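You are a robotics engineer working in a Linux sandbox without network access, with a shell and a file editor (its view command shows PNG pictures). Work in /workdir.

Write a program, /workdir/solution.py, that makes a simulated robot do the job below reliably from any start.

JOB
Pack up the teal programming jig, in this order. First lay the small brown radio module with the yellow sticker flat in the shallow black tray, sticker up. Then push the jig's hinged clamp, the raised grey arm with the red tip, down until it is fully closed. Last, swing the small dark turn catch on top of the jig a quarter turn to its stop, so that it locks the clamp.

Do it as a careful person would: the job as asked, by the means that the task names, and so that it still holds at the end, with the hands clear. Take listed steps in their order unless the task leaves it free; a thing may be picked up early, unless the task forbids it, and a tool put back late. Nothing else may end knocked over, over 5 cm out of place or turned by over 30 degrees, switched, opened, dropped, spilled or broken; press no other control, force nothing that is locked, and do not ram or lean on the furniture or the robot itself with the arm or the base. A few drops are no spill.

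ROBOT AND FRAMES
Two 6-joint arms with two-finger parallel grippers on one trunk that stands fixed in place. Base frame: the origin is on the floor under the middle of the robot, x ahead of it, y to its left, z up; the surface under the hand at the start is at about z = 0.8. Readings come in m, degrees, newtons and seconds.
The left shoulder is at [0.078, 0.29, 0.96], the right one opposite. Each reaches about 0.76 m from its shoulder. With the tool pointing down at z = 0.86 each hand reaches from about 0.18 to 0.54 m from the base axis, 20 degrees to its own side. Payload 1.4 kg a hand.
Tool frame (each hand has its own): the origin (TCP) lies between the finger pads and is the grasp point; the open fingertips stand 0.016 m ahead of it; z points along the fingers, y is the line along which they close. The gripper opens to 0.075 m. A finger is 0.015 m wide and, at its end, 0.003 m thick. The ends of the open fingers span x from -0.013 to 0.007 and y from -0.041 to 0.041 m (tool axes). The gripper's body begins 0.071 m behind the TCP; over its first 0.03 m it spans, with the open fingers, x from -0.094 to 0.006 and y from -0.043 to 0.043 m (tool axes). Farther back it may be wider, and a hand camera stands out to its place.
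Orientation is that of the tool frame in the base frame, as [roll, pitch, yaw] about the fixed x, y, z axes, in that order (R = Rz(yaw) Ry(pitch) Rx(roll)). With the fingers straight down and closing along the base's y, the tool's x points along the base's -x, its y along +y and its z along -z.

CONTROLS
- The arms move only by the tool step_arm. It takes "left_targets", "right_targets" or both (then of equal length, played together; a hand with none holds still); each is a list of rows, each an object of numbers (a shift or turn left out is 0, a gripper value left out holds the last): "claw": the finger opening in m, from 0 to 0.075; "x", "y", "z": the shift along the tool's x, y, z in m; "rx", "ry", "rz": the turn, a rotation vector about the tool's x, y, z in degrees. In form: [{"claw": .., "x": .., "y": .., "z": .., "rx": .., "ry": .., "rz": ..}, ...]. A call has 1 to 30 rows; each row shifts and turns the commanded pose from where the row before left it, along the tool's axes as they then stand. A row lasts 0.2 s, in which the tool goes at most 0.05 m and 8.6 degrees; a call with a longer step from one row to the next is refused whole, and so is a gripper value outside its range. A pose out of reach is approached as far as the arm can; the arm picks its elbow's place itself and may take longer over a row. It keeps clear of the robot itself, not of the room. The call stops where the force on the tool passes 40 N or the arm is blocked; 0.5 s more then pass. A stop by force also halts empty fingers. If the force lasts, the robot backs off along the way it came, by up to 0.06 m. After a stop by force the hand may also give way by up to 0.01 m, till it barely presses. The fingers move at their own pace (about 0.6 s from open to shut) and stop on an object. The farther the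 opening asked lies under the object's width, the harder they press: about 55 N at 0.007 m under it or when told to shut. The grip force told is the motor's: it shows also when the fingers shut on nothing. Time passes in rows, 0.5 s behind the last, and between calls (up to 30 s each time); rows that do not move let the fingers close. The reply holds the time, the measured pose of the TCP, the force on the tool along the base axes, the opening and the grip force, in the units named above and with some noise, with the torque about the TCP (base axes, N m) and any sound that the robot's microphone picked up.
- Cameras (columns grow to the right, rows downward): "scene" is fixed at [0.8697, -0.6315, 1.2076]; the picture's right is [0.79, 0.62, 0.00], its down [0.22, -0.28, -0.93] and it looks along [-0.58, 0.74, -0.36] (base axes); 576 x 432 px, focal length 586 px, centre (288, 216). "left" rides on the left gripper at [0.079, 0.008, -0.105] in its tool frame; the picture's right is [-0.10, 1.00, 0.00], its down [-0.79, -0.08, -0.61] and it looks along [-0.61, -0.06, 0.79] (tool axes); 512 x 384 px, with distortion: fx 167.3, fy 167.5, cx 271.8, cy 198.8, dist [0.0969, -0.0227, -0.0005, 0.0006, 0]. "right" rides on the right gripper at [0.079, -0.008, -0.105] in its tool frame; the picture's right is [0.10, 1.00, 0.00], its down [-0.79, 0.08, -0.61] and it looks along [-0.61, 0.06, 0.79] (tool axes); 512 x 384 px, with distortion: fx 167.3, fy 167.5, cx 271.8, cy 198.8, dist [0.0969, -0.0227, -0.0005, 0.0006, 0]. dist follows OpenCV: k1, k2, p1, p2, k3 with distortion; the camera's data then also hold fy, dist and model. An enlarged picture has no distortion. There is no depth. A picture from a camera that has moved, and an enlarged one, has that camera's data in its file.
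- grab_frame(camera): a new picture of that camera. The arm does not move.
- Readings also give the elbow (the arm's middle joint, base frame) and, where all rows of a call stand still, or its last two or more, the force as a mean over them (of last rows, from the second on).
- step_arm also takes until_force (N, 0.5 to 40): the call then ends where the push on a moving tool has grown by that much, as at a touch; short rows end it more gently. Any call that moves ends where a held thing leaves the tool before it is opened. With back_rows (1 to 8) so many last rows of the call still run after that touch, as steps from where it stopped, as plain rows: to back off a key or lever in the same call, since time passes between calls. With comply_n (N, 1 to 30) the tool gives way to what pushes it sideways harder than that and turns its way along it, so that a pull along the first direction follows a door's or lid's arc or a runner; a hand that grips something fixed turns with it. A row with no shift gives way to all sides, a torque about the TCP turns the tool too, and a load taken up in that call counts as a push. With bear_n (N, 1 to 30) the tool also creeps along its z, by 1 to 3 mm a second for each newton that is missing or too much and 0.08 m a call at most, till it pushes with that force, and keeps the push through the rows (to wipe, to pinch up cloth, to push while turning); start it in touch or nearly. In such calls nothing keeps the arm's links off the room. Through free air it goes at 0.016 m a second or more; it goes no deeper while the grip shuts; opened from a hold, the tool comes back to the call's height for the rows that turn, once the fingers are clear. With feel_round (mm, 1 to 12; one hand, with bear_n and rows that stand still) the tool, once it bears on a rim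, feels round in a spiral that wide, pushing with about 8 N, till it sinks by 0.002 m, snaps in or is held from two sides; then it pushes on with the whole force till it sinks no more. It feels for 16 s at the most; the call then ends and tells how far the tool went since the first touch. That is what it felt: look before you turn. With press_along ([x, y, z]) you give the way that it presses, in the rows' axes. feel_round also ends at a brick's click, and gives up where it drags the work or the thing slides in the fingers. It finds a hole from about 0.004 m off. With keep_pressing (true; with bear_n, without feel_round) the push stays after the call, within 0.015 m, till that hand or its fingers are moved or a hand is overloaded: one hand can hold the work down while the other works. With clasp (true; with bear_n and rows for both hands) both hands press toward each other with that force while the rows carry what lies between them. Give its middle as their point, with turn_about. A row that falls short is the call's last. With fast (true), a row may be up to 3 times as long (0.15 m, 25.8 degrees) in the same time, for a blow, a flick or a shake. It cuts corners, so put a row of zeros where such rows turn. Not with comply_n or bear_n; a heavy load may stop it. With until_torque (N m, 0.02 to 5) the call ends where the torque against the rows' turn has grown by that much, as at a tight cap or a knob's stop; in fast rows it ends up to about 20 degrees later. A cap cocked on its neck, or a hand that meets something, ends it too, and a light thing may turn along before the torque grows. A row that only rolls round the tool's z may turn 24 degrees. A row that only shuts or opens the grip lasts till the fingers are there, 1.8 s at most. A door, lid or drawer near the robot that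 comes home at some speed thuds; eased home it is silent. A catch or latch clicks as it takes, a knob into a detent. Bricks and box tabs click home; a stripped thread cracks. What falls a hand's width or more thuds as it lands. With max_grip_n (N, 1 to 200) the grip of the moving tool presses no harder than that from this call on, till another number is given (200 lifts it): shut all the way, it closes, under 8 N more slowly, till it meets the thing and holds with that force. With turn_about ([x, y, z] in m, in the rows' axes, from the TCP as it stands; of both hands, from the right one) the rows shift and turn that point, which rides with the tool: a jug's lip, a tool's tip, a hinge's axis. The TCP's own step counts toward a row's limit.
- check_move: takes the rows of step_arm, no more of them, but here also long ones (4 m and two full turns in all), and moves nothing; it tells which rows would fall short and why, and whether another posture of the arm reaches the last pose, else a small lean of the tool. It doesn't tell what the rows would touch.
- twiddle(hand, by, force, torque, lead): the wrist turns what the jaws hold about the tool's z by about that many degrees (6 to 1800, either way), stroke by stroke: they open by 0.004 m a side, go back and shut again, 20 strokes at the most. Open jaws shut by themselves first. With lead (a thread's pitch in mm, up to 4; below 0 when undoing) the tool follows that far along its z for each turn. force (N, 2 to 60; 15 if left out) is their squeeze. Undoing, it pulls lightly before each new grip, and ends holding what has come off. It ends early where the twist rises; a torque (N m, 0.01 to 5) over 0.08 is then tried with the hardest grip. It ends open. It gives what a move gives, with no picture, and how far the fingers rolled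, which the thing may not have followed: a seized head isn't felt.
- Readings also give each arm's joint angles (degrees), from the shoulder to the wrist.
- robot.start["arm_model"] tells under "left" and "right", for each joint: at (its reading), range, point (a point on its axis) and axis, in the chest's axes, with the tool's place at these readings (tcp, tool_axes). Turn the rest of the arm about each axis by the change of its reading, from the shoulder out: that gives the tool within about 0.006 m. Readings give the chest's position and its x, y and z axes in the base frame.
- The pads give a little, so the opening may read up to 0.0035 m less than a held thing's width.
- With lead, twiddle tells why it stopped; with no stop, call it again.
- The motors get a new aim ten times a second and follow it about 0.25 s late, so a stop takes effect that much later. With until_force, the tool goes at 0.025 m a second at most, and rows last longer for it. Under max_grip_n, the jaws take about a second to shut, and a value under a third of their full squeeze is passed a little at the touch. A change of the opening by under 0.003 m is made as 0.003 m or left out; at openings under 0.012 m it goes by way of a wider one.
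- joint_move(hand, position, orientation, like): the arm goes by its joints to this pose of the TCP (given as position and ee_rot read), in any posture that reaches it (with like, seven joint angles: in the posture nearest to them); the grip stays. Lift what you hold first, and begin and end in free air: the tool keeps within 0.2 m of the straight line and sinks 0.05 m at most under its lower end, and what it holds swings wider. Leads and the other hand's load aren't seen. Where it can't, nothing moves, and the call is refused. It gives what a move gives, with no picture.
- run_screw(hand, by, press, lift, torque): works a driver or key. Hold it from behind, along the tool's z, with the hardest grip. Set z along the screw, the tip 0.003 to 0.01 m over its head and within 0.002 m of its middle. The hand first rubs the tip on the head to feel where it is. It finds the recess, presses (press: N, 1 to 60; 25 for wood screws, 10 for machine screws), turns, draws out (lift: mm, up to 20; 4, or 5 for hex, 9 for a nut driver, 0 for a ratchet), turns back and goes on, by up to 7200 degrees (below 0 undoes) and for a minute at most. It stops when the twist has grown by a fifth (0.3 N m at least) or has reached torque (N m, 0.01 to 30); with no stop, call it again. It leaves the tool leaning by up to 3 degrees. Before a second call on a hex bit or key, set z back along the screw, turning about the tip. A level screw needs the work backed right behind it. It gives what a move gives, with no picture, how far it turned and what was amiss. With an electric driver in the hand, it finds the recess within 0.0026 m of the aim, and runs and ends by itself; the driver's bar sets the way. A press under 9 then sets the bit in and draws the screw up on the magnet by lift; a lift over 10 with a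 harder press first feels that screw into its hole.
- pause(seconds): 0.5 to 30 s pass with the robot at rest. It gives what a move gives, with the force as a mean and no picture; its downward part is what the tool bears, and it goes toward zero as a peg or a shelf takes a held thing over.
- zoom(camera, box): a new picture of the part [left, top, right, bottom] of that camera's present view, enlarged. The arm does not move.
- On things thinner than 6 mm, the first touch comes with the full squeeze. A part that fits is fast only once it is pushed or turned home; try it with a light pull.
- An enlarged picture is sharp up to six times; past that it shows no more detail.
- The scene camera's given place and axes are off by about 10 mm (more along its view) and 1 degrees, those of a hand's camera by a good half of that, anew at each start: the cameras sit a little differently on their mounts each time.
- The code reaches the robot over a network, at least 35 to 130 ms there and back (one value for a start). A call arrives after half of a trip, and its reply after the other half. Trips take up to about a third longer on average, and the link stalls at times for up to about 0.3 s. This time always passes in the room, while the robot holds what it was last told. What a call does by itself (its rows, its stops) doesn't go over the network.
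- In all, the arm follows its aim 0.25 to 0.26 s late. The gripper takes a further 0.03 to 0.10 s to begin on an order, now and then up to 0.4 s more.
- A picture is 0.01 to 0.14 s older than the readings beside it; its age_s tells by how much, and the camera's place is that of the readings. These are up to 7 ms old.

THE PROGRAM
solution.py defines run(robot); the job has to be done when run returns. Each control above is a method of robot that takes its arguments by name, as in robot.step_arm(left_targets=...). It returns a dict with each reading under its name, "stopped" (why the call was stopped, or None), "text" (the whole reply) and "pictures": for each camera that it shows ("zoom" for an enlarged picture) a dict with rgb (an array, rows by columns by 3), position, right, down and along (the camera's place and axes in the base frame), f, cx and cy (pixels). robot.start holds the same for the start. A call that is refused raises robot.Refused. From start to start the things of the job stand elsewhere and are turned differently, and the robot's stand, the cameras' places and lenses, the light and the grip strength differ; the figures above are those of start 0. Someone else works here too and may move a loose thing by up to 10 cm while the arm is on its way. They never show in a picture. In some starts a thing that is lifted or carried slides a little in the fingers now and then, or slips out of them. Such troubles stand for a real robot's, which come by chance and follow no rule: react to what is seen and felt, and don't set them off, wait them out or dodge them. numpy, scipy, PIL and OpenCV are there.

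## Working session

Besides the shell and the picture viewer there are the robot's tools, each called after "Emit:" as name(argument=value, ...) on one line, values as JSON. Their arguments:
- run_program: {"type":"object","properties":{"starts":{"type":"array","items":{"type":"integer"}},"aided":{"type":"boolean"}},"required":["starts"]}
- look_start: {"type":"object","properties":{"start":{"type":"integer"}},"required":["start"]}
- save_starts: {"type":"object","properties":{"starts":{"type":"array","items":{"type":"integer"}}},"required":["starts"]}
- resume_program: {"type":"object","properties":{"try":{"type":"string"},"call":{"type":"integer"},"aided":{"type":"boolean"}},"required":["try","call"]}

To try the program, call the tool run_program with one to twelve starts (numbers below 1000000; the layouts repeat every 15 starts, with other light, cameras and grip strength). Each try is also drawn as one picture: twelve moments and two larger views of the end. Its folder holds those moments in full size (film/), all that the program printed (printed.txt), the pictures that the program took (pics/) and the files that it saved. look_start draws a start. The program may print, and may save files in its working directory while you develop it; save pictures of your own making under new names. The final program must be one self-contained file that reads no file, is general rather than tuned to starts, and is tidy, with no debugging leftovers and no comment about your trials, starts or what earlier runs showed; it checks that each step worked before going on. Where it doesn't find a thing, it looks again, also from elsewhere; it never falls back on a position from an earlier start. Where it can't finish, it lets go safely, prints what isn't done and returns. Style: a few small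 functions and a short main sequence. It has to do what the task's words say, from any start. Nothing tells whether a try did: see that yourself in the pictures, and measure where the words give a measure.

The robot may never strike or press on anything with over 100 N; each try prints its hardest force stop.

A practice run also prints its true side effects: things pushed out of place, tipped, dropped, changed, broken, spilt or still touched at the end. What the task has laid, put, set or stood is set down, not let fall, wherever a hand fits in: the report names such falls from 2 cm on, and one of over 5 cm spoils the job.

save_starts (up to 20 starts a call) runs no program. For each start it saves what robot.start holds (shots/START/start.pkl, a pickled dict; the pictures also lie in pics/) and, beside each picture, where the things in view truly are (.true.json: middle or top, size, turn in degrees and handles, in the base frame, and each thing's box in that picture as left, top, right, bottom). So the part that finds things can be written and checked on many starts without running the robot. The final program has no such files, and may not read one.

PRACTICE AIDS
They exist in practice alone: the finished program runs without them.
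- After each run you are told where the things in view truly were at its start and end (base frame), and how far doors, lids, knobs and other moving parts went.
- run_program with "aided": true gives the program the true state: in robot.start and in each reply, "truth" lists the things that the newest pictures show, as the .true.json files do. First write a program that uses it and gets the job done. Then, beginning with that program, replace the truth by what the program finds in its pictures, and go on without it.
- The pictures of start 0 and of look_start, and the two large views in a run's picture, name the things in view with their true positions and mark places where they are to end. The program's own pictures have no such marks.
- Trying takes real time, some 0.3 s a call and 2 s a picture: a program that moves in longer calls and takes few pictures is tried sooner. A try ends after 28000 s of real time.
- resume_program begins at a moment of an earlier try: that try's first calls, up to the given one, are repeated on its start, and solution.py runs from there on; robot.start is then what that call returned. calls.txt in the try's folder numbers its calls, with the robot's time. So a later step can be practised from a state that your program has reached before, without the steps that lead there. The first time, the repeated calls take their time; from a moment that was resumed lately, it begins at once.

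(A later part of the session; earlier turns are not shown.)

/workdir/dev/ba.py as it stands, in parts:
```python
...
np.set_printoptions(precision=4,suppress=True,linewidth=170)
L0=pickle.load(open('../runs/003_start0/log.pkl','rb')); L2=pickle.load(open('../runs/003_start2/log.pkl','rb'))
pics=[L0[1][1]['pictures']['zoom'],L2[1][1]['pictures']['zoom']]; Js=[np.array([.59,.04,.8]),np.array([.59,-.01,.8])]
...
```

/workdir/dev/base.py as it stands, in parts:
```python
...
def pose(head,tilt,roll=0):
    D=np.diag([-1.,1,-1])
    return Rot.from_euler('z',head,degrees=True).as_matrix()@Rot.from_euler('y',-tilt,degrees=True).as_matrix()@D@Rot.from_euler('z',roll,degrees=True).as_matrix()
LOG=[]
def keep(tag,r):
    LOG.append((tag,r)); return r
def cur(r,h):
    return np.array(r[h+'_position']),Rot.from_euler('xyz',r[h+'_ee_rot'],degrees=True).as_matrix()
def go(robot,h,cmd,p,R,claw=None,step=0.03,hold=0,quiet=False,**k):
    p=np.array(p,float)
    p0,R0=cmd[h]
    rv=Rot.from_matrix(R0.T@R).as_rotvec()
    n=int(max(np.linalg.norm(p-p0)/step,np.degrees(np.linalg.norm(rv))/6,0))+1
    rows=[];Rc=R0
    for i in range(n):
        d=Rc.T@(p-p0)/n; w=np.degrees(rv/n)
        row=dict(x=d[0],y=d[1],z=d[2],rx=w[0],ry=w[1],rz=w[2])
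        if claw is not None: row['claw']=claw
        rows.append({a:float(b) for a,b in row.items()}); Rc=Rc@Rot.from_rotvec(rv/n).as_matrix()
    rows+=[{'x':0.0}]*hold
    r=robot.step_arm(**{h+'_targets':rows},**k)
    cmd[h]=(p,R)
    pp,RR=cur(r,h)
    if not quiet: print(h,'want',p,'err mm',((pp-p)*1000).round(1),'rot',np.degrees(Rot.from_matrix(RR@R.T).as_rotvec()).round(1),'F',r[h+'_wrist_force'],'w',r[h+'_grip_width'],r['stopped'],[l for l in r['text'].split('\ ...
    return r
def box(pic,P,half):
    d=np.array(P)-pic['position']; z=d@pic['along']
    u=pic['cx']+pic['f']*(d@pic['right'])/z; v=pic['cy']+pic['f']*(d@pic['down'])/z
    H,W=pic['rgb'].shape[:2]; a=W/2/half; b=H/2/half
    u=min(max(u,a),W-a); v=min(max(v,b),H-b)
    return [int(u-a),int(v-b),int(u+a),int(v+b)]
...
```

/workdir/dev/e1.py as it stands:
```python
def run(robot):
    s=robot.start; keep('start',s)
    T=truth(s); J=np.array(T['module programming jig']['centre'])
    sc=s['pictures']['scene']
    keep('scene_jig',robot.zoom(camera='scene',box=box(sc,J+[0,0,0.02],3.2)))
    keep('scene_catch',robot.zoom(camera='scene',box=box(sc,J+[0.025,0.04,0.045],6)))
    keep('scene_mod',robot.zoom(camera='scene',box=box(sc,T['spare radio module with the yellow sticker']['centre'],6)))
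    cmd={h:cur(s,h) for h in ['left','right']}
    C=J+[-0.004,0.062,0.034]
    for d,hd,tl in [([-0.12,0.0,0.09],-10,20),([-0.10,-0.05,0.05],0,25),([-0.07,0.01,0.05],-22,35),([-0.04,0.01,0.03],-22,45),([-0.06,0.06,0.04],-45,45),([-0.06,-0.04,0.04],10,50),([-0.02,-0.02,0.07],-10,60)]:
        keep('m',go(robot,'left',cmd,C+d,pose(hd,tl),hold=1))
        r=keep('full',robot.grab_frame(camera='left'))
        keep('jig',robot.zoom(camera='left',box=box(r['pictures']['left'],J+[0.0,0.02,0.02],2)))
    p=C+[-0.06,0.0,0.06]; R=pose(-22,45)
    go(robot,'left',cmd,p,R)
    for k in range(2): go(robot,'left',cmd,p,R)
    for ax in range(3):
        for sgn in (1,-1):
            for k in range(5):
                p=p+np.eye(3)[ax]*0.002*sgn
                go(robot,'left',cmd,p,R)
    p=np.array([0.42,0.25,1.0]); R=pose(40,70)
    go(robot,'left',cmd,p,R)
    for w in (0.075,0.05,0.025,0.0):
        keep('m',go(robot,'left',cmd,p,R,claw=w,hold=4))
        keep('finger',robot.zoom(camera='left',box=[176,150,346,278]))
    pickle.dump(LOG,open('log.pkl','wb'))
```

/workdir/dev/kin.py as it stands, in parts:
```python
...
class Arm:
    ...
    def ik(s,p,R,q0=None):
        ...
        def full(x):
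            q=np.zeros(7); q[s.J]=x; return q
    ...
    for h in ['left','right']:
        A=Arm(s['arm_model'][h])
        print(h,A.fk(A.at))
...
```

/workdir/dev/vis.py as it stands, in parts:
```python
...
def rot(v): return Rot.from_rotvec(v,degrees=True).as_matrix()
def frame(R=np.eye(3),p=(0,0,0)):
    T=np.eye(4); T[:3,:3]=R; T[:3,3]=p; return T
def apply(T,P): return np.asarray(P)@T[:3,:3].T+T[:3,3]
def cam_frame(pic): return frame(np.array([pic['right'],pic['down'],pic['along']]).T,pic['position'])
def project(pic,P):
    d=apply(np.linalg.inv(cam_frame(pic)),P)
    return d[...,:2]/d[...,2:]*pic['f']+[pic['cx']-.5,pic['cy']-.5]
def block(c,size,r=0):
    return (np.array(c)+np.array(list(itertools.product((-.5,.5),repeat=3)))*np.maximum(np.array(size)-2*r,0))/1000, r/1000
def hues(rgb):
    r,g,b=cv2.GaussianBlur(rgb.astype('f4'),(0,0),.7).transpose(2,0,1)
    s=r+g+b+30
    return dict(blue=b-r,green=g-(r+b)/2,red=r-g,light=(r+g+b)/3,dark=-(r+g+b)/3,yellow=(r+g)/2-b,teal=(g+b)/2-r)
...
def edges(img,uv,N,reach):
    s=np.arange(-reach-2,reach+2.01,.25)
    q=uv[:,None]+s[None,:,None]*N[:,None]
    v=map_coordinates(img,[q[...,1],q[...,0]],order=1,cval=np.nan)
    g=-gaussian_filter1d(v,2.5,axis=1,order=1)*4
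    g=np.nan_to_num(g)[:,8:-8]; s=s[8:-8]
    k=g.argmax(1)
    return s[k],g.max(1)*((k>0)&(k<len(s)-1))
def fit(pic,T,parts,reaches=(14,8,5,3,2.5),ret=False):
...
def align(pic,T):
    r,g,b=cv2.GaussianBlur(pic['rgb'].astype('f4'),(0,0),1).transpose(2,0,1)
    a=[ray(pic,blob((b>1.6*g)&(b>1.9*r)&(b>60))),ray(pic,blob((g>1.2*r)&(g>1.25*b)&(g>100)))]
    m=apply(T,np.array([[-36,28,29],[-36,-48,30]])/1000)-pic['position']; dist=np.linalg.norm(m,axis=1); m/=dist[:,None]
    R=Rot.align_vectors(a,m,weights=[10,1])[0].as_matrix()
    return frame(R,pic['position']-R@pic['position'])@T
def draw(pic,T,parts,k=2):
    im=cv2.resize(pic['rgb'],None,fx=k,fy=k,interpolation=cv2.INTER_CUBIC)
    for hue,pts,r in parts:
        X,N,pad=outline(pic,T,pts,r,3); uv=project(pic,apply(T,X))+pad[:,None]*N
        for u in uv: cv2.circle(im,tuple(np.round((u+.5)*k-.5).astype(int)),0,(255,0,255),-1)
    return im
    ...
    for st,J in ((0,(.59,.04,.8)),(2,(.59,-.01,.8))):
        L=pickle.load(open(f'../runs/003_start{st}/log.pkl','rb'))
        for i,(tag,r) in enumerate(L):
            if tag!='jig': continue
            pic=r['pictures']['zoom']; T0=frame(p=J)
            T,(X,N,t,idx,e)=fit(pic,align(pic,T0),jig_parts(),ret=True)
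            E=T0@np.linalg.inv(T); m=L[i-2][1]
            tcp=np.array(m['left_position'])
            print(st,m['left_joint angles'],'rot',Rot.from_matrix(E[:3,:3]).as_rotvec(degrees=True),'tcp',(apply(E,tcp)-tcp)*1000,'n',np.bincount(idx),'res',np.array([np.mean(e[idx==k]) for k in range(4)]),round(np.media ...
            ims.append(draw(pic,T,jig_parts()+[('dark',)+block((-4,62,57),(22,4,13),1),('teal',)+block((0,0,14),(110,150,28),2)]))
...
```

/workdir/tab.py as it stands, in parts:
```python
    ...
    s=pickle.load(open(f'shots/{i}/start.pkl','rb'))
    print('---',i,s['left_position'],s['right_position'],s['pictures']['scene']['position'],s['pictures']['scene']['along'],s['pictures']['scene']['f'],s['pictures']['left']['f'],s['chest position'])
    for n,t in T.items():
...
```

View /tmp/a.png

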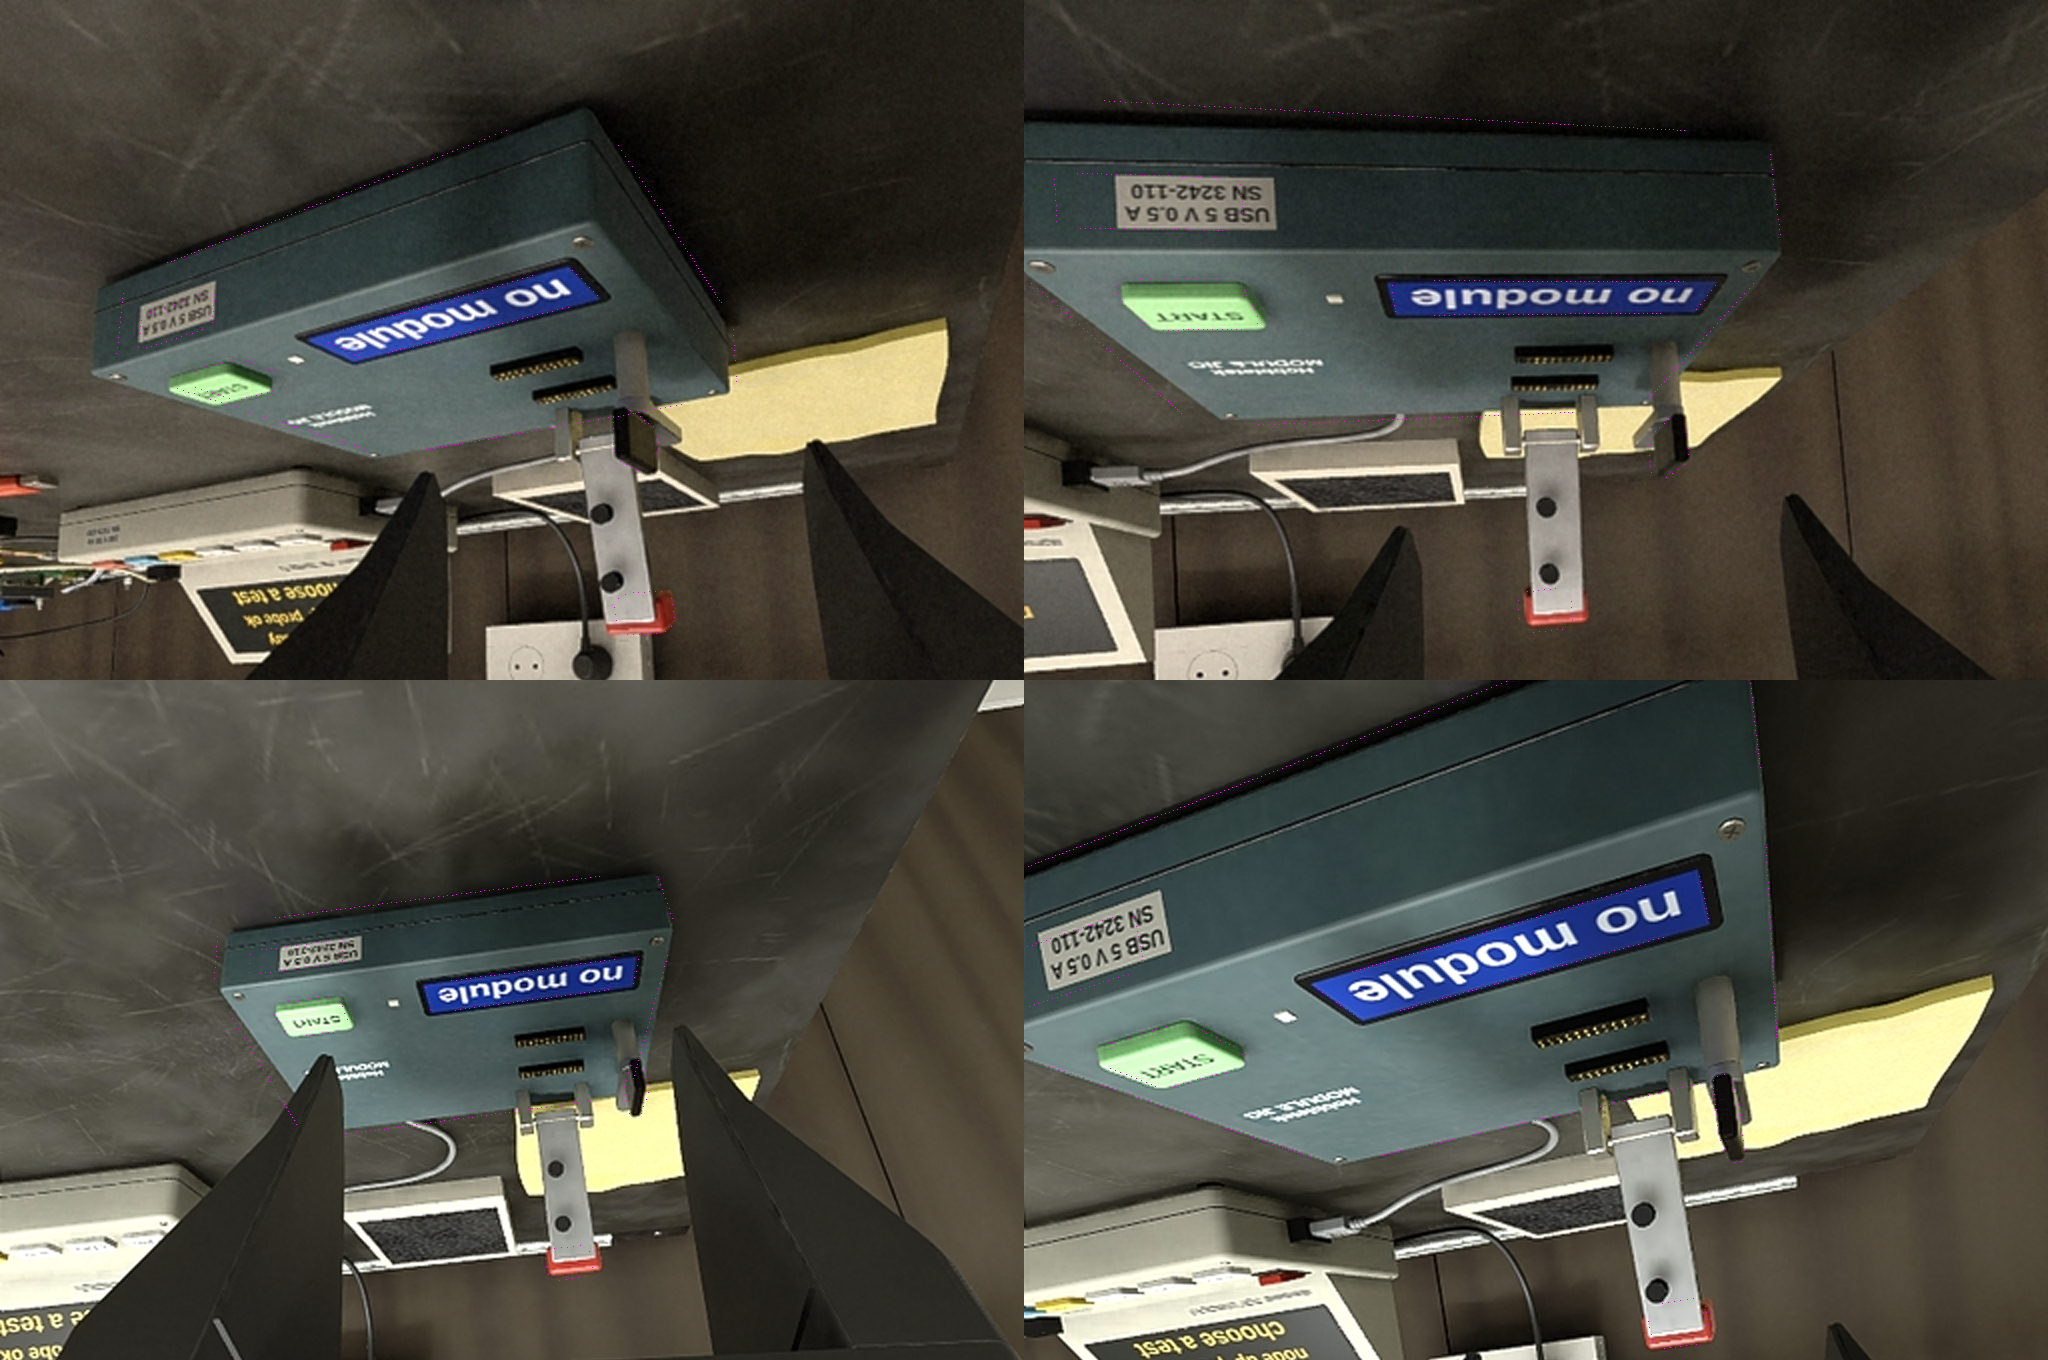

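```bash
cd /workdir/dev; cat > ba2.py <<'E'
from vis import *
# hue, centre, size, radius, free mask (cx cy cz sx sy sz)
M=[['blue',[-36,28,28.8],[16,73,0],0,'111110'],
['green',[-36,-48,30],[16,22,4],1,'000110'],
['light',[-55,-41,20],[0,30,10],0,'011011'],
['teal',[0,0,14.5],[110,150,27],2,'001001'],
['dark',[-3,34,30],[4,28,4],0,'111111'],
['dark',[21,34,30],[4,28,4],0,'111111'],
['light',[-36,-20,29],[3,3,0],0,'111110'],
['dark',[-4,62,57],[22,4,13],1,'000111'],
['red',[-59.4,0,9],[13,18,13],2,'000111'],
]
def parts(M):
    out=[]
    for h,c,s,r,_ in M:
        p,r=block(c,s,r)
        if h=='red': p=apply(frame(rot([0,105,0]),(.042,.034,.042)),p)
        out.append((h,p,r))
    return out
def outline2(pic,T,pts,r,n=5):
    W=apply(T,pts); uv=project(pic,W)
    h=cv2.convexHull(uv.astype('f4'),returnPoints=False)[:,0]
    A=[];N=[]
    for a,b in zip(h,np.roll(h,-1)):
        d=uv[b]-uv[a]; L=np.linalg.norm(d)
        if L<3: continue
        for s in np.linspace(.12,.88,max(int(L/n),2)) if L>8 else [.5]:
            w=np.zeros(8); w[a]=1-s; w[b]=s; A.append(w); N.append(np.array([d[1],-d[0]])/L)
    A=np.array(A).reshape(-1,8); N=np.array(N).reshape(-1,2)
    return A,N,r*pic['f']/((apply(T,A@pts)-pic['position'])@pic['along'])
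V=[]
for st,J in ((0,(.59,.04,.8)),(2,(.59,-.01,.8))):
    L=pickle.load(open(f'../runs/003_start{st}/log.pkl','rb'))
    for i,(tag,r) in enumerate(L):
        if tag not in('jig','scene_jig'): continue
        pic=r['pictures']['zoom']; T0=frame(p=J)
        T=fit(pic,align(pic,T0),parts(M)[:4]+parts(M)[-1:],(16,12,8,5,4,3))
        V.append([pic,T,T0,hues(pic['rgb']),L[i-2][1] if tag=='jig' else None])
free=[(i,j) for i,m in enumerate(M) for j in range(6) if m[4][j]=='1']
import copy
for it,reach in enumerate((4,3,3,2.5,2,2)):
    P=parts(M); D=[]
    for pic,T,_,H,_ in V:
        d=[]
        for i,(hue,pts,r) in enumerate(P):
            A,N,pad=outline2(pic,T,pts,r)
            if not len(A): continue
            uv=project(pic,apply(T,A@pts))+pad[:,None]*N
            s,g=edges(H[hue],uv,N,reach); ok=g>max(1.5,.25*np.percentile(g,80))
            B=np.zeros((ok.sum(),8*len(P))); B[:,8*i:8*i+8]=A[ok]
            d.append((B,N[ok],((uv+s[:,None]*N)*N).sum(1)[ok]-pad[ok],np.full(ok.sum(),i)))
        D.append([np.concatenate(a) for a in zip(*d)])
    def upd(x):
        M2=copy.deepcopy(M)
        for (i,j),v in zip(free,x): M2[i][1+j//3][j%3]+=v
        return M2
    def f(x):
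        PP=np.vstack([p[1] for p in parts(upd(x))]); y=x[len(free):].reshape(-1,6)
        return np.concatenate([(project(v[0],apply(v[1]@frame(rot(a[:3]),a[3:]/1000),d[0]@PP))*d[1]).sum(1)-d[2] for v,d,a in zip(V,D,y)]+[x[:len(free)]*.3])
    r=least_squares(f,np.zeros(len(free)+6*len(V)),loss='cauchy',f_scale=.5,max_nfev=8)
    M=upd(r.x)
    for v,a in zip(V,r.x[len(free):].reshape(-1,6)): v[1]=v[1]@frame(rot(a[:3]),a[3:]/1000)
idx=np.concatenate([d[3] for d in D]); e=r.fun[:len(idx)]
for i,m in enumerate(M): print(m[0],np.array(m[1]),np.array(m[2]),(idx==i).sum(),np.median(abs(e[idx==i])).round(2))
for pic,T,T0,H,m in V:
    if m is None: continue
    E=T0@np.linalg.inv(T); tcp=np.array(m['left_position'])
    print(m['left_joint angles'],'rot',Rot.from_matrix(E[:3,:3]).as_rotvec(degrees=True),'tcp',(apply(E,tcp)-tcp)*1000)
ims=[draw(v[0],v[1],parts(M)) for v in V]
cv2.imwrite('/tmp/a.png',np.hstack([ims[6][:680],ims[15][:680]])[...,::-1])
E
time python3 ba2.py
```

```text
blue [-35.85  28.1   28.55] [16.29 72.09  0.  ] 856 0.21
green [-36 -48  30] [15.71 23.61  4.  ] 294 0.25
light [-55.   -40.1   18.53] [ 0.   27.99 10.26] 316 0.25
teal [ 0.    0.   15.27] [110.   150.    25.88] 1872 0.24
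dark [-3.8  34.05 28.49] [ 4.42 26.98  1.19] 250 0.24
dark [20.33 33.74 28.5 ] [ 4.32 27.17  1.42] 224 0.22
light [-35.82 -19.8   28.4 ] [3.49 3.24 0.  ] 59 0.22
dark [-4 62 57] [21.88  3.63 11.29] 144 0.25
red [-59.4   0.    9. ] [12.03 21.99 14.01] 161 0.23
[26.8, 31.3, 0.0, 71.1, 58.3, 95.5, 16.2] rot [1.67 1.73 2.91] tcp [-1.59 -0.36 -5.79]
[32.1, 38.3, 0.0, 69.9, 50.1, 102.9, 29.5] rot [1.31 1.29 2.73] tcp [ 1.61  3.4  -7.82]
[22.7, 29.6, 0.0, 88.8, 27.7, 90.9, 0.6] rot [0.74 2.19 2.66] tcp [ -1.78   0.37 -10.37]
[21.2, 29.5, 0.0, 96.9, 8.5, 89.6, -0.3] rot [0.12 2.38 2.5 ] tcp [ -0.9   -0.6  -11.38]
[11.0, 25.7, 0.0, 101.7, 13.1, 67.1, -25.2] rot [0.27 3.34 2.53] tcp [ -3.    -0.84 -11.04]
[34.6, 32.1, 0.0, 91.8, 15.1, 122.2, 32.1] rot [0.28 0.95 2.14] tcp [  4.3    3.52 -10.32]
[27.2, 28.1, 0.0, 101.6, -7.9, 105.0, 8.9] rot [-0.41  2.05  1.97] tcp [  2.3   -0.85 -14.01]
[31.8, 38.9, 0.0, 59.0, 63.4, 97.1, 21.0] rot [ 3.11  1.17 -0.56] tcp [-10.76  -0.81   4.55]
[36.7, 48.2, 0.0, 52.3, 59.0, 104.1, 34.0] rot [ 2.61  0.71 -1.21] tcp [-9.4   0.11  0.72]
[28.4, 34.3, 0.0, 81.5, 30.2, 94.0, 5.2] rot [ 2.93  1.12 -0.9 ] tcp [-12.21   1.36  -1.9 ]
[27.0, 34.1, 0.0, 90.4, 10.9, 93.5, 3.8] rot [ 2.9   1.1  -0.57] tcp [-12.89   0.77  -4.63]
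[17.6, 28.0, 0.0, 97.8, 13.1, 71.3, -20.2] rot [ 2.97  1.04 -0.57] tcp [-10.77   4.7   -4.9 ]
[39.5, 39.1, 0.0, 79.9, 22.5, 125.4, 36.4] rot [ 2.74  0.91 -0.7 ] tcp [-9.87 -2.13 -4.06]
[32.7, 33.4, 0.0, 93.1, -3.5, 109.7, 11.9] rot [ 2.79  1.23 -0.42] tcp [-11.61  -1.7   -8.71]
real	0m13.384s
user	0m21.244s
sys	0m0.335s
```

```bash
cd /workdir/dev; cat > e2.py <<'E'
def run(robot):
    s=robot.start; keep('start',s)
    sc=s['pictures']['scene']
    cmd={h:cur(s,h) for h in ['left','right']}
    rng=np.random.default_rng(0)
    def mv(h,p,R,**k):
        r=go(robot,h,cmd,p,R,quiet=True,**k); r['cmd']=(h,np.array(p),R); return keep('m',r)
    p=np.array([0.42,-0.25,0.98]); R=pose(45,60)
    for w in (0.075,0.04,0.0):
        r=mv('right',p,R,claw=w,hold=4)
        keep('rfinger',robot.zoom(camera='right',box=[200,160,346,270]))
    p=np.array([0.42,-0.25,0.98]); R=pose(37,10)
    r=mv('right',p,R,hold=2)
    keep('side',robot.zoom(camera='scene',box=box(sc,cur(r,'right')[0]+[0,0,0.01],4)))
    r=mv('right',p,pose(-53,10),hold=2)
    keep('front',robot.zoom(camera='scene',box=box(sc,cur(r,'right')[0]+[0,0,0.01],4)))
    for h,p0,R in (('right',[0.42,-0.15,0.86],pose(30,0)),('left',[0.60,0.16,0.93],pose(-20,50))):
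        p=np.array(p0); mv(h,p,R)
        for k in range(40):
            d=rng.normal(size=3); p=p+d/np.linalg.norm(d)*rng.choice([.002,.004,.008])+(np.array(p0)-p)*.15
            mv(h,p,R,hold=int(k>=20)*2)
    p=np.array([0.42,0.25,1.0]); R=pose(50,65)
    for w in (0.075,0.04,0.0):
        mv('left',p,R,claw=w,hold=4)
        keep('lfinger',robot.zoom(camera='left',box=[200,160,346,270]))
    pickle.dump(LOG,open('log.pkl','wb'))
E
cat base.py e2.py > ../solution.py
```

```text
(no output)
```

Emit:
run_program(starts=[1], aided=true)

```text
start 1: the program ran to its end; ended at 108 s after 98 calls; force stops 0; side effects: none; picture: runs/004_start1/film.png
truly, at the start (base frame, m): spare radio module with the yellow sticker middle [0.361, -0.007, 0.805], turned 51.0 degrees; black module tray middle [0.363, -0.244, 0.804], turned 9.0 degrees; jig clamp middle [0.696, 0.024, 0.881], turned to 105.0 degrees (shut 0.0, open 105.0); jig turn catch middle [0.643, 0.052, 0.852], turned to 90.0 degrees (shut 0.0, open 90.0); START key middle [0.604, -0.058, 0.83], slid to -0.0 (shut 0.0, open 0.002); module programming jig middle [0.64, -0.01, 0.823], turned -90.0 degrees
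truly, at the end (base frame, m): spare radio module with the yellow sticker middle [0.361, -0.007, 0.805], turned 51.0 degrees; black module tray middle [0.363, -0.244, 0.804], turned 9.0 degrees; jig clamp middle [0.696, 0.024, 0.881], turned to 105.0 degrees (shut 0.0, open 105.0); jig turn catch middle [0.643, 0.052, 0.852], turned to 90.0 degrees (shut 0.0, open 90.0); START key middle [0.604, -0.058, 0.83], slid to -0.0 (shut 0.0, open 0.002); module programming jig middle [0.64, -0.01, 0.823], turned -90.0 degrees; tester contact arm middle [0.599, -0.356, 0.834], turned to -40.0 degrees (shut -40.0, open 0.0); coin cell tester middle [0.59, -0.38, 0.811], turned -90.0 degrees; memory stick middle [0.697, -0.346, 0.804], turned -11.0 degrees; PING key middle [0.778, -0.215, 0.84], slid to -0.0 (shut 0.0, open 0.002); spare radio module with the orange sticker middle [0.305, -0.5, 0.805], turned -90.0 degrees; LOG key middle [0.778, -0.249, 0.84], slid to -0.0 (shut 0.0, open 0.002); jig USB lead middle [0.785, -0.071, 0.807]; METER key middle [0.778, -0.283, 0.84], slid to -0.0 (shut 0.0, open 0.002); top drawer unit drawer middle [0.553, -0.18, 0.503], slid to 0.0 (shut 0.0, open 0.455); grey jig plug middle [0.81, -0.169, 0.82], turned 180.0 degrees
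truly, parts that move: jig clamp turns from 0 (shut) to 105 (open) degrees: 105 at the start, 105 to 105 on the way, 105 at the end; jig turn catch turns from 0 (shut) to 90 (open) degrees: 90 at the start, 90 to 90 on the way, 90 at the end; START key slides from 0 (shut) to 2 (open) mm: -0 at the start, -0 to -0 on the way, -0 at the end; tester contact arm turns from -40 (shut) to 0 (open) degrees: -40 at the start, -40 to -40 on the way, -40 at the end; LOG key slides from 0 (shut) to 2 (open) mm: -0 at the start, -0 to -0 on the way, -0 at the end; METER key slides from 0 (shut) to 2 (open) mm: -0 at the start, -0 to -0 on the way, -0 at the end; PING key slides from 0 (shut) to 2 (open) mm: -0 at the start, -0 to -0 on the way, -0 at the end; FLASH key slides from 0 (shut) to 2 (open) mm: -0 at the start, -0 to -0 on the way, -0 at the end
```

```bash
cd /workdir/dev; cat > a2.py <<'E'
from vis import *
from kin import Arm
L=pickle.load(open('../runs/004_start1/log.pkl','rb'))
out=[]
for i,(t,r) in enumerate(L):
    if t in('side','front'):
        m=L[i-1][1]; p=np.array(m['right_position']); R=Rot.from_euler('xyz',m['right_ee_rot'],degrees=True).as_matrix()
        pic=r['pictures']['zoom']
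        a,b=np.meshgrid(np.arange(-60,40,1/6),np.arange(-60,40,1/6))
        P=np.stack([a,0*a,b],-1) if t=='side' else np.stack([0*a,a+10,b],-1)
        uv=project(pic,apply(frame(R,p),P/1000)).astype('f4')
        im=cv2.remap(pic['rgb'],uv[...,0],uv[...,1],cv2.INTER_CUBIC); im=(255*(im/255.)**.6).astype('u1')
        for v in range(-60,40,10):
            k=(v+60)*6; cv2.line(im,(k,0),(k,600),(255,200,0),1); cv2.line(im,(0,k),(600,k),(255,200,0),1); cv2.putText(im,str(v),(k+2,590),0,.4,(255,0,0)); cv2.putText(im,str(v),(2,k-2),0,.4,(255,0,0))
        out.append(im)
f=[r['pictures']['zoom']['rgb'] for t,r in L if 'finger' in t]
g=lambda i:(255*(i/255.)**.6).astype('u1')
out.append(cv2.resize(np.vstack([g(f[0]),g(f[3])]),(400,600)))
cv2.imwrite('/tmp/a.png',np.hstack(out)[...,::-1])
A={h:Arm(L[0][1]['arm_model'][h]) for h in('left','right')}
import collections
S=collections.defaultdict(list)
for t,r in L:
    if t=='m':
        h,p,R=r['cmd']; q=np.array(r[h+'_joint angles']); qc,e=A[h].ik(p,R,q)
        qm,e=A[h].ik(np.array(r[h+'_position']),Rot.from_euler('xyz',r[h+'_ee_rot'],degrees=True).as_matrix(),q)
        S[h].append((qc[A[h].J],qm[A[h].J],q[A[h].J]))
import matplotlib; matplotlib.use('agg'); import matplotlib.pyplot as plt
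fig,ax=plt.subplots(4,3,figsize=(17,10))
for a,(h,sl) in enumerate((('right',slice(5,46)),('left',slice(0,41)))):
    d=np.array(S[h])[sl]
    for j in range(6):
        x=ax[a*2+j//3,j%3]; x.plot(d[:,0,j],'.-'); x.plot(d[:,1,j],'.-'); x.plot(d[:,2,j],'k,'); x.set_title(f'{h} {j}')
plt.tight_layout(); plt.savefig('/tmp/b.png',dpi=90)
E
python3 a2.py
```

```text
Traceback (most recent call last):
  File "/workdir/dev/a2.py", line 28, in <module>
    import matplotlib; matplotlib.use('agg'); import matplotlib.pyplot as plt
    ^^^^^^^^^^^^^^^^^
ModuleNotFoundError: No module named 'matplotlib'
```

View /tmp/a.png

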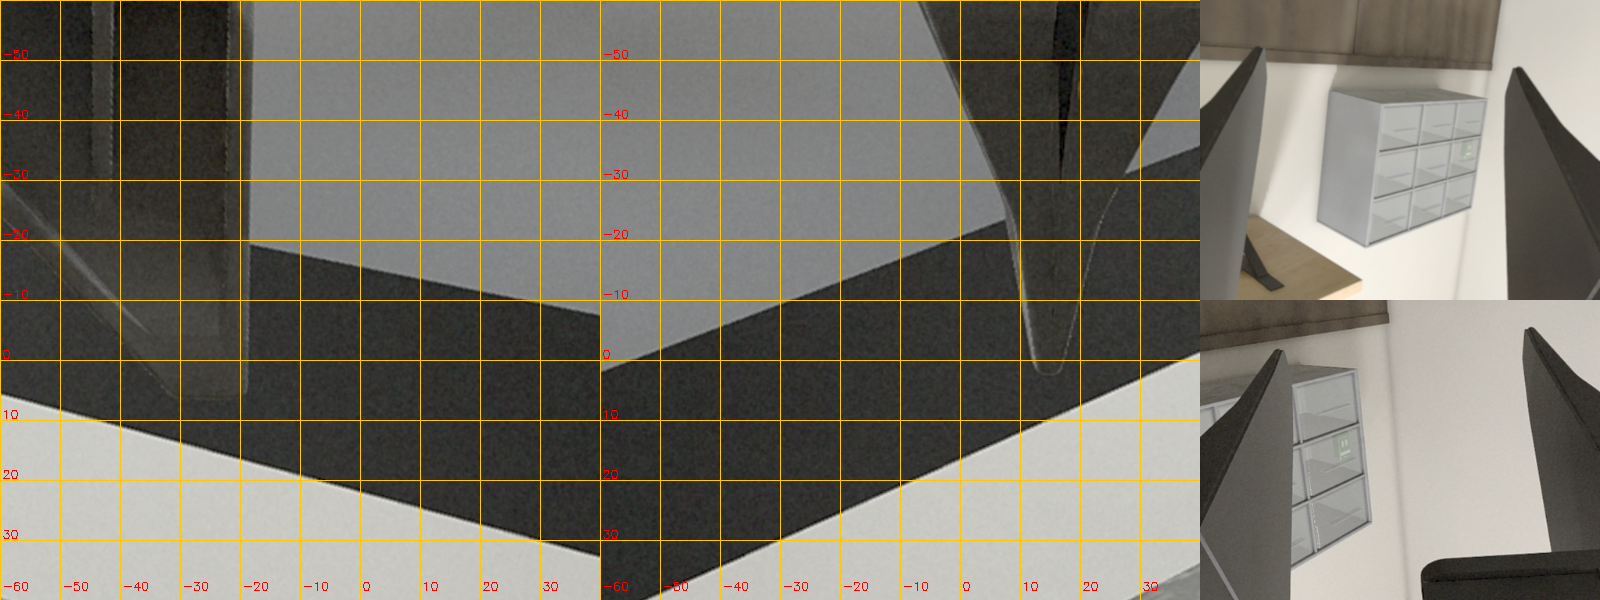

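```bash
cd /workdir/dev; sed -i '/^import matplotlib/,$d' a2.py; cat >> a2.py <<'E'
for h,sl in (('right',slice(5,46)),('left',slice(0,41))):
    d=np.array(S[h])[sl]
    print(h, 'fk mismatch',np.abs(d[:,1]-d[:,2]).max(0))
    for j in range(6):
        c,q=d[:,0,j],d[:,1,j]
        best=min((np.sqrt(np.mean((np.clip(q[:-1],c[1:]+b-dl,c[1:]+b+dl)-q[1:])**2)),b,dl) for b in np.arange(-.6,.6,.02) for dl in np.arange(0,1.2,.02))
        print(' ',j,np.array(best),'err range',(q-c).min().round(2),(q-c).max().round(2))
    for j in (1,2):
        c,q=d[:,0,j],d[:,1,j]
        print(' '.join(f'({a:.2f},{b:.2f},{e:.2f})' for a,b,e in zip(np.diff(c),np.diff(q),(q-c)[1:])))
E
python3 a2.py
```

```text
right fk mismatch [0.07 0.11 0.14 0.13 0.1  0.09]
  0 [0.08 0.02 0.26] err range -0.39 0.38
  1 [0.09 0.14 0.84] err range -0.82 1.1
  2 [0.17 0.   0.46] err range -0.68 1.06
  3 [ 0.13 -0.02  0.2 ] err range -0.6 0.41
  4 [0.05 0.3  0.04] err range 0.2 0.5
  5 [0.07 0.2  0.28] err range -0.19 0.69
(-0.07,-0.01,-0.51) (-0.21,0.09,-0.22) (0.29,0.04,-0.46) (-0.64,-0.11,0.07) (-0.29,0.06,0.42) (0.80,0.02,-0.37) (0.29,0.08,-0.58) (0.00,0.07,-0.52) (-0.11,-0.06,-0.47) (-0.01,0.00,-0.46) (0.05,0.08,-0.43) (0.35,0.09,-0.68) (0.37,0.46,-0.60) (0.95,0.94,-0.61) (1.46,1.38,-0.69) (-0.47,0.09,-0.13) (0.84,0.19,-0.78) (-0.84,-0.07,-0.01) (-1.19,-0.13,1.05) (0.12,-0.09,0.84) (-0.20,-0.38,0.67) (0.84,0.06,-0.11) (-0.18,0.02,0.08) (-0.67,-0.14,0.62) (-0.55,-0.07,1.10) (-0.08,-0.35,0.83) (0.63,0.15,0.36) (0.23,-0.01,0.11) (-0.71,-0.09,0.73) (-1.22,-0.93,1.02) (-0.44,-0.39,1.08) (0.23,0.02,0.86) (-0.04,0.03,0.93) (0.43,-0.02,0.49) (1.40,0.10,-0.82) (-0.57,-0.08,-0.32) (-1.42,-0.12,0.98) (-1.43,-1.38,1.03) (0.82,0.14,0.35) (0.12,-0.02,0.21)
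(-0.33,-0.06,1.06) (-0.00,-0.50,0.56) (-0.02,-0.12,0.47) (1.31,0.57,-0.27) (0.67,0.54,-0.41) (-1.26,-0.24,0.61) (-0.62,-0.78,0.46) (0.72,0.11,-0.15) (1.76,1.37,-0.54) (-0.68,0.04,0.19) (-0.25,-0.16,0.28) (-1.96,-1.90,0.33) (-0.73,-0.83,0.23) (-2.72,-2.55,0.41) (-1.11,-1.07,0.45) (0.27,-0.23,-0.05) (0.11,0.08,-0.09) (0.87,0.68,-0.28) (2.68,2.58,-0.39) (-0.03,0.32,-0.04) (-0.66,-0.16,0.46) (-1.00,-0.82,0.65) (-0.69,-0.95,0.39) (1.92,0.91,-0.62) (0.65,0.70,-0.57) (0.35,0.67,-0.25) (-0.80,-0.33,0.22) (-0.32,-0.16,0.38) (0.94,0.20,-0.35) (0.78,0.56,-0.57) (0.64,0.54,-0.67) (-0.45,-0.07,-0.29) (-0.27,-0.03,-0.04) (-0.79,-0.16,0.59) (-3.17,-3.32,0.45) (1.47,0.50,-0.53) (3.29,3.59,-0.23) (1.87,1.42,-0.68) (-1.79,-0.82,0.30) (-0.38,-0.40,0.28)
left fk mismatch [0.08 0.09 0.16 0.13 0.17 0.08]
  0 [0.09 0.1  0.24] err range -0.26 0.49
  1 [0.08 0.12 0.84] err range -0.83 1.2
  2 [ 0.16 -0.14  0.5 ] err range -0.91 0.79
  3 [0.11 0.28 0.44] err range -0.36 0.89
  4 [0.07 0.26 0.44] err range -0.36 0.72
  5 [0.04 0.06 0.38] err range -0.45 0.49
(0.38,0.32,-0.83) (0.14,0.36,-0.61) (-0.15,-0.03,-0.49) (0.30,0.14,-0.66) (0.05,0.02,-0.68) (-0.34,0.00,-0.34) (-0.19,0.03,-0.12) (0.38,0.04,-0.47) (0.12,-0.04,-0.63) (0.86,0.78,-0.71) (-0.29,-0.02,-0.44) (-0.16,-0.01,-0.28) (0.69,0.21,-0.77) (-0.79,-0.01,0.01) (-0.09,-0.03,0.08) (-0.35,-0.03,0.40) (-0.67,-0.08,0.99) (-0.03,-0.08,0.93) (0.98,0.02,-0.03) (-0.82,-0.11,0.68) (-0.06,0.05,0.80) (-0.89,-0.85,0.84) (-0.52,-0.50,0.86) (-0.57,-0.59,0.83) (-0.73,-0.64,0.92) (0.37,0.02,0.57) (-0.39,-0.02,0.94) (0.06,-0.11,0.78) (-1.10,-0.68,1.20) (0.76,-0.02,0.41) (0.33,0.03,0.11) (-1.31,-0.28,1.13) (1.72,0.06,-0.52) (-0.41,0.02,-0.09) (1.29,0.64,-0.74) (-0.07,0.12,-0.56) (0.18,0.01,-0.72) (1.71,1.84,-0.59) (-0.63,0.01,0.04) (-0.64,-0.13,0.55)
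(-1.67,-1.57,0.52) (0.40,0.02,0.15) (-0.07,-0.07,0.15) (0.12,-0.05,-0.02) (-0.23,0.08,0.29) (0.41,-0.03,-0.15) (0.71,0.19,-0.66) (1.29,1.34,-0.62) (-0.71,0.01,0.11) (-2.57,-1.98,0.69) (-0.62,-0.90,0.41) (0.85,0.01,-0.43) (-0.53,-0.01,0.08) (1.00,0.26,-0.66) (0.41,0.45,-0.61) (-0.40,0.03,-0.18) (1.46,1.07,-0.57) (1.74,1.71,-0.61) (-1.01,-0.06,0.34) (0.34,0.11,0.12) (0.25,-0.06,-0.20) (1.24,1.28,-0.15) (-1.12,-0.18,0.79) (0.74,-0.02,0.03) (0.21,-0.02,-0.19) (0.24,0.09,-0.35) (0.17,-0.01,-0.53) (0.95,0.88,-0.60) (1.08,0.82,-0.86) (-1.80,-0.79,0.15) (-1.15,-1.10,0.19) (2.41,1.31,-0.91) (-3.23,-2.22,0.10) (2.48,1.60,-0.78) (-1.70,-0.58,0.34) (-0.24,-0.49,0.10) (0.29,0.05,-0.14) (-2.16,-1.75,0.27) (0.97,-0.08,-0.78) (-0.32,0.21,-0.25)
```

```bash
cd /workdir/dev; cat > fing.py <<'E'
from vis import *
def poly(v):
    t0,t1,t2,xb,xc,ya=v
    return np.array([[xc,0,-40],[xb,0,0],[6.5,ya,0],[6.5,t0,0],[6.5,t1,-24],[6.5,t2,-44]])/1000
v=np.array([2.5,8,17,-6.5,-38,0.])
sets=[]
for run,tags in (('003_start0',[('finger','left')]),('003_start2',[('finger','left')]),('004_start1',[('rfinger','right'),('lfinger','left')])):
    L=pickle.load(open(f'../runs/{run}/log.pkl','rb'))
    for tag,h in tags:
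        S=[]
        for i,(t,r) in enumerate(L):
            if t==tag:
                m=r if h+'_position' in r else L[i-1][1]
                T=frame(Rot.from_euler('xyz',m[h+'_ee_rot'],degrees=True).as_matrix(),m[h+'_position'])@frame(p=(0,0,.016))
                pic=dict(r['pictures']['zoom']); C=np.linalg.inv(T)@cam_frame(pic)
                pic.update(position=C[:3,3],right=C[:3,0],down=C[:3,1],along=C[:3,2])
                if m[h+'_grip_width']>.01: S.append((pic,m[h+'_grip_width'],-np.log(cv2.GaussianBlur(pic['rgb'].astype('f4').mean(2),(0,0),.8)+10)*100))
        sets.append(S)
print([k for k in r])
def pts(v,w): 
    P=poly(v)+[0,w/2,0]; return np.vstack([P,P*[1,-1,1]])
def samp(pic,T,P):
    uv=project(pic,apply(T,P)); A=[];N=[];I=[]
    for a in (0,1,2,3,4,6,7,8,9,10):
        d=uv[a+1]-uv[a]; L=np.linalg.norm(d)
        for s in np.linspace(.15,.85,max(int(L/5),2)):
            w=np.zeros(12); w[a]=1-s; w[a+1]=s; A.append(w); N.append(np.array([d[1],-d[0]])/L*(1 if a<6 else -1)); I.append(a)
    return np.array(A),np.array(N),np.array(I)
def mv(x): return frame(rot(x[:3]),x[3:]/1000)
X=np.zeros((len(sets),6))
for it,reach in enumerate((40,30,20,12,8,5,4,3,3,3)):
    D=[]
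    for k,S in enumerate(sets):
        for pic,w,H in S:
            P=pts(v,w); A,N,I=samp(pic,mv(X[k]),P); uv=project(pic,apply(mv(X[k]),A@P))
            s,g=edges(H,uv,N,reach); ok=g>8
            D.append((k,pic,w,A[ok],N[ok],((uv+s[:,None]*N)*N).sum(1)[ok],I[ok]))
    def f(x):
        Y=x[6:].reshape(-1,6)
        return np.concatenate([(project(pic,apply(mv(Y[k]),A@pts(x[:6],w)))*N).sum(1)-t for k,pic,w,A,N,t,I in D]+[(x[:6]-v)*(30 if it<4 else .2),Y[:,:3].ravel()*2,Y[:,3:].ravel()*.05])
    r=least_squares(f,np.r_[v,X.ravel()],loss='soft_l1',f_scale=max(.5,reach/8))
    v=r.x[:6]; X=r.x[6:].reshape(-1,6)
print(v); print(X)
I=np.concatenate([d[6] for d in D]); e=r.fun[:len(I)]
for a in np.unique(I): print(a,(I==a).sum(),np.median(e[I==a]).round(2),e[I==a].std().round(2))
ims=[]
for k in (0,2):
    pic,w,H=sets[k][0]; im=cv2.resize((255*(pic['rgb']/255.)**.6).astype('u1'),None,fx=2,fy=2,interpolation=cv2.INTER_CUBIC); P=pts(v,w); A,N,I=samp(pic,mv(X[k]),P)
    for u in project(pic,apply(mv(X[k]),A@P)): cv2.circle(im,tuple(np.round((u+.5)*2-.5).astype(int)),1,(255,0,0),-1)
    ims.append(im[100:520])
cv2.imwrite('/tmp/a.png',np.hstack(ims)[...,::-1])
E
python3 fing.py
```

```text
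['stopped', 'text', '3.54 times; it has an f, cx and cy of its own', 'truth', 'pictures']
[  2.7    7.    15.49  -7.62 -32.87  -0.29]
[[-0.06  1.69  0.12 -2.95  2.9  -3.93]
 [-0.65  0.51 -0.28 -8.62  4.29  6.04]
 [ 0.6   1.46 -0.13 -0.77 -2.9  -2.32]
 [-0.03  1.16 -0.13  1.44  3.13  4.03]]
0 342 0.25 0.83
1 80 -0.01 0.58
2 19 0.02 0.58
3 131 0.01 0.41
4 138 0.24 0.4
6 328 0.0 0.75
7 57 -0.0 0.59
8 18 -0.52 0.8
9 132 -0.24 0.39
10 151 -0.0 0.44
```

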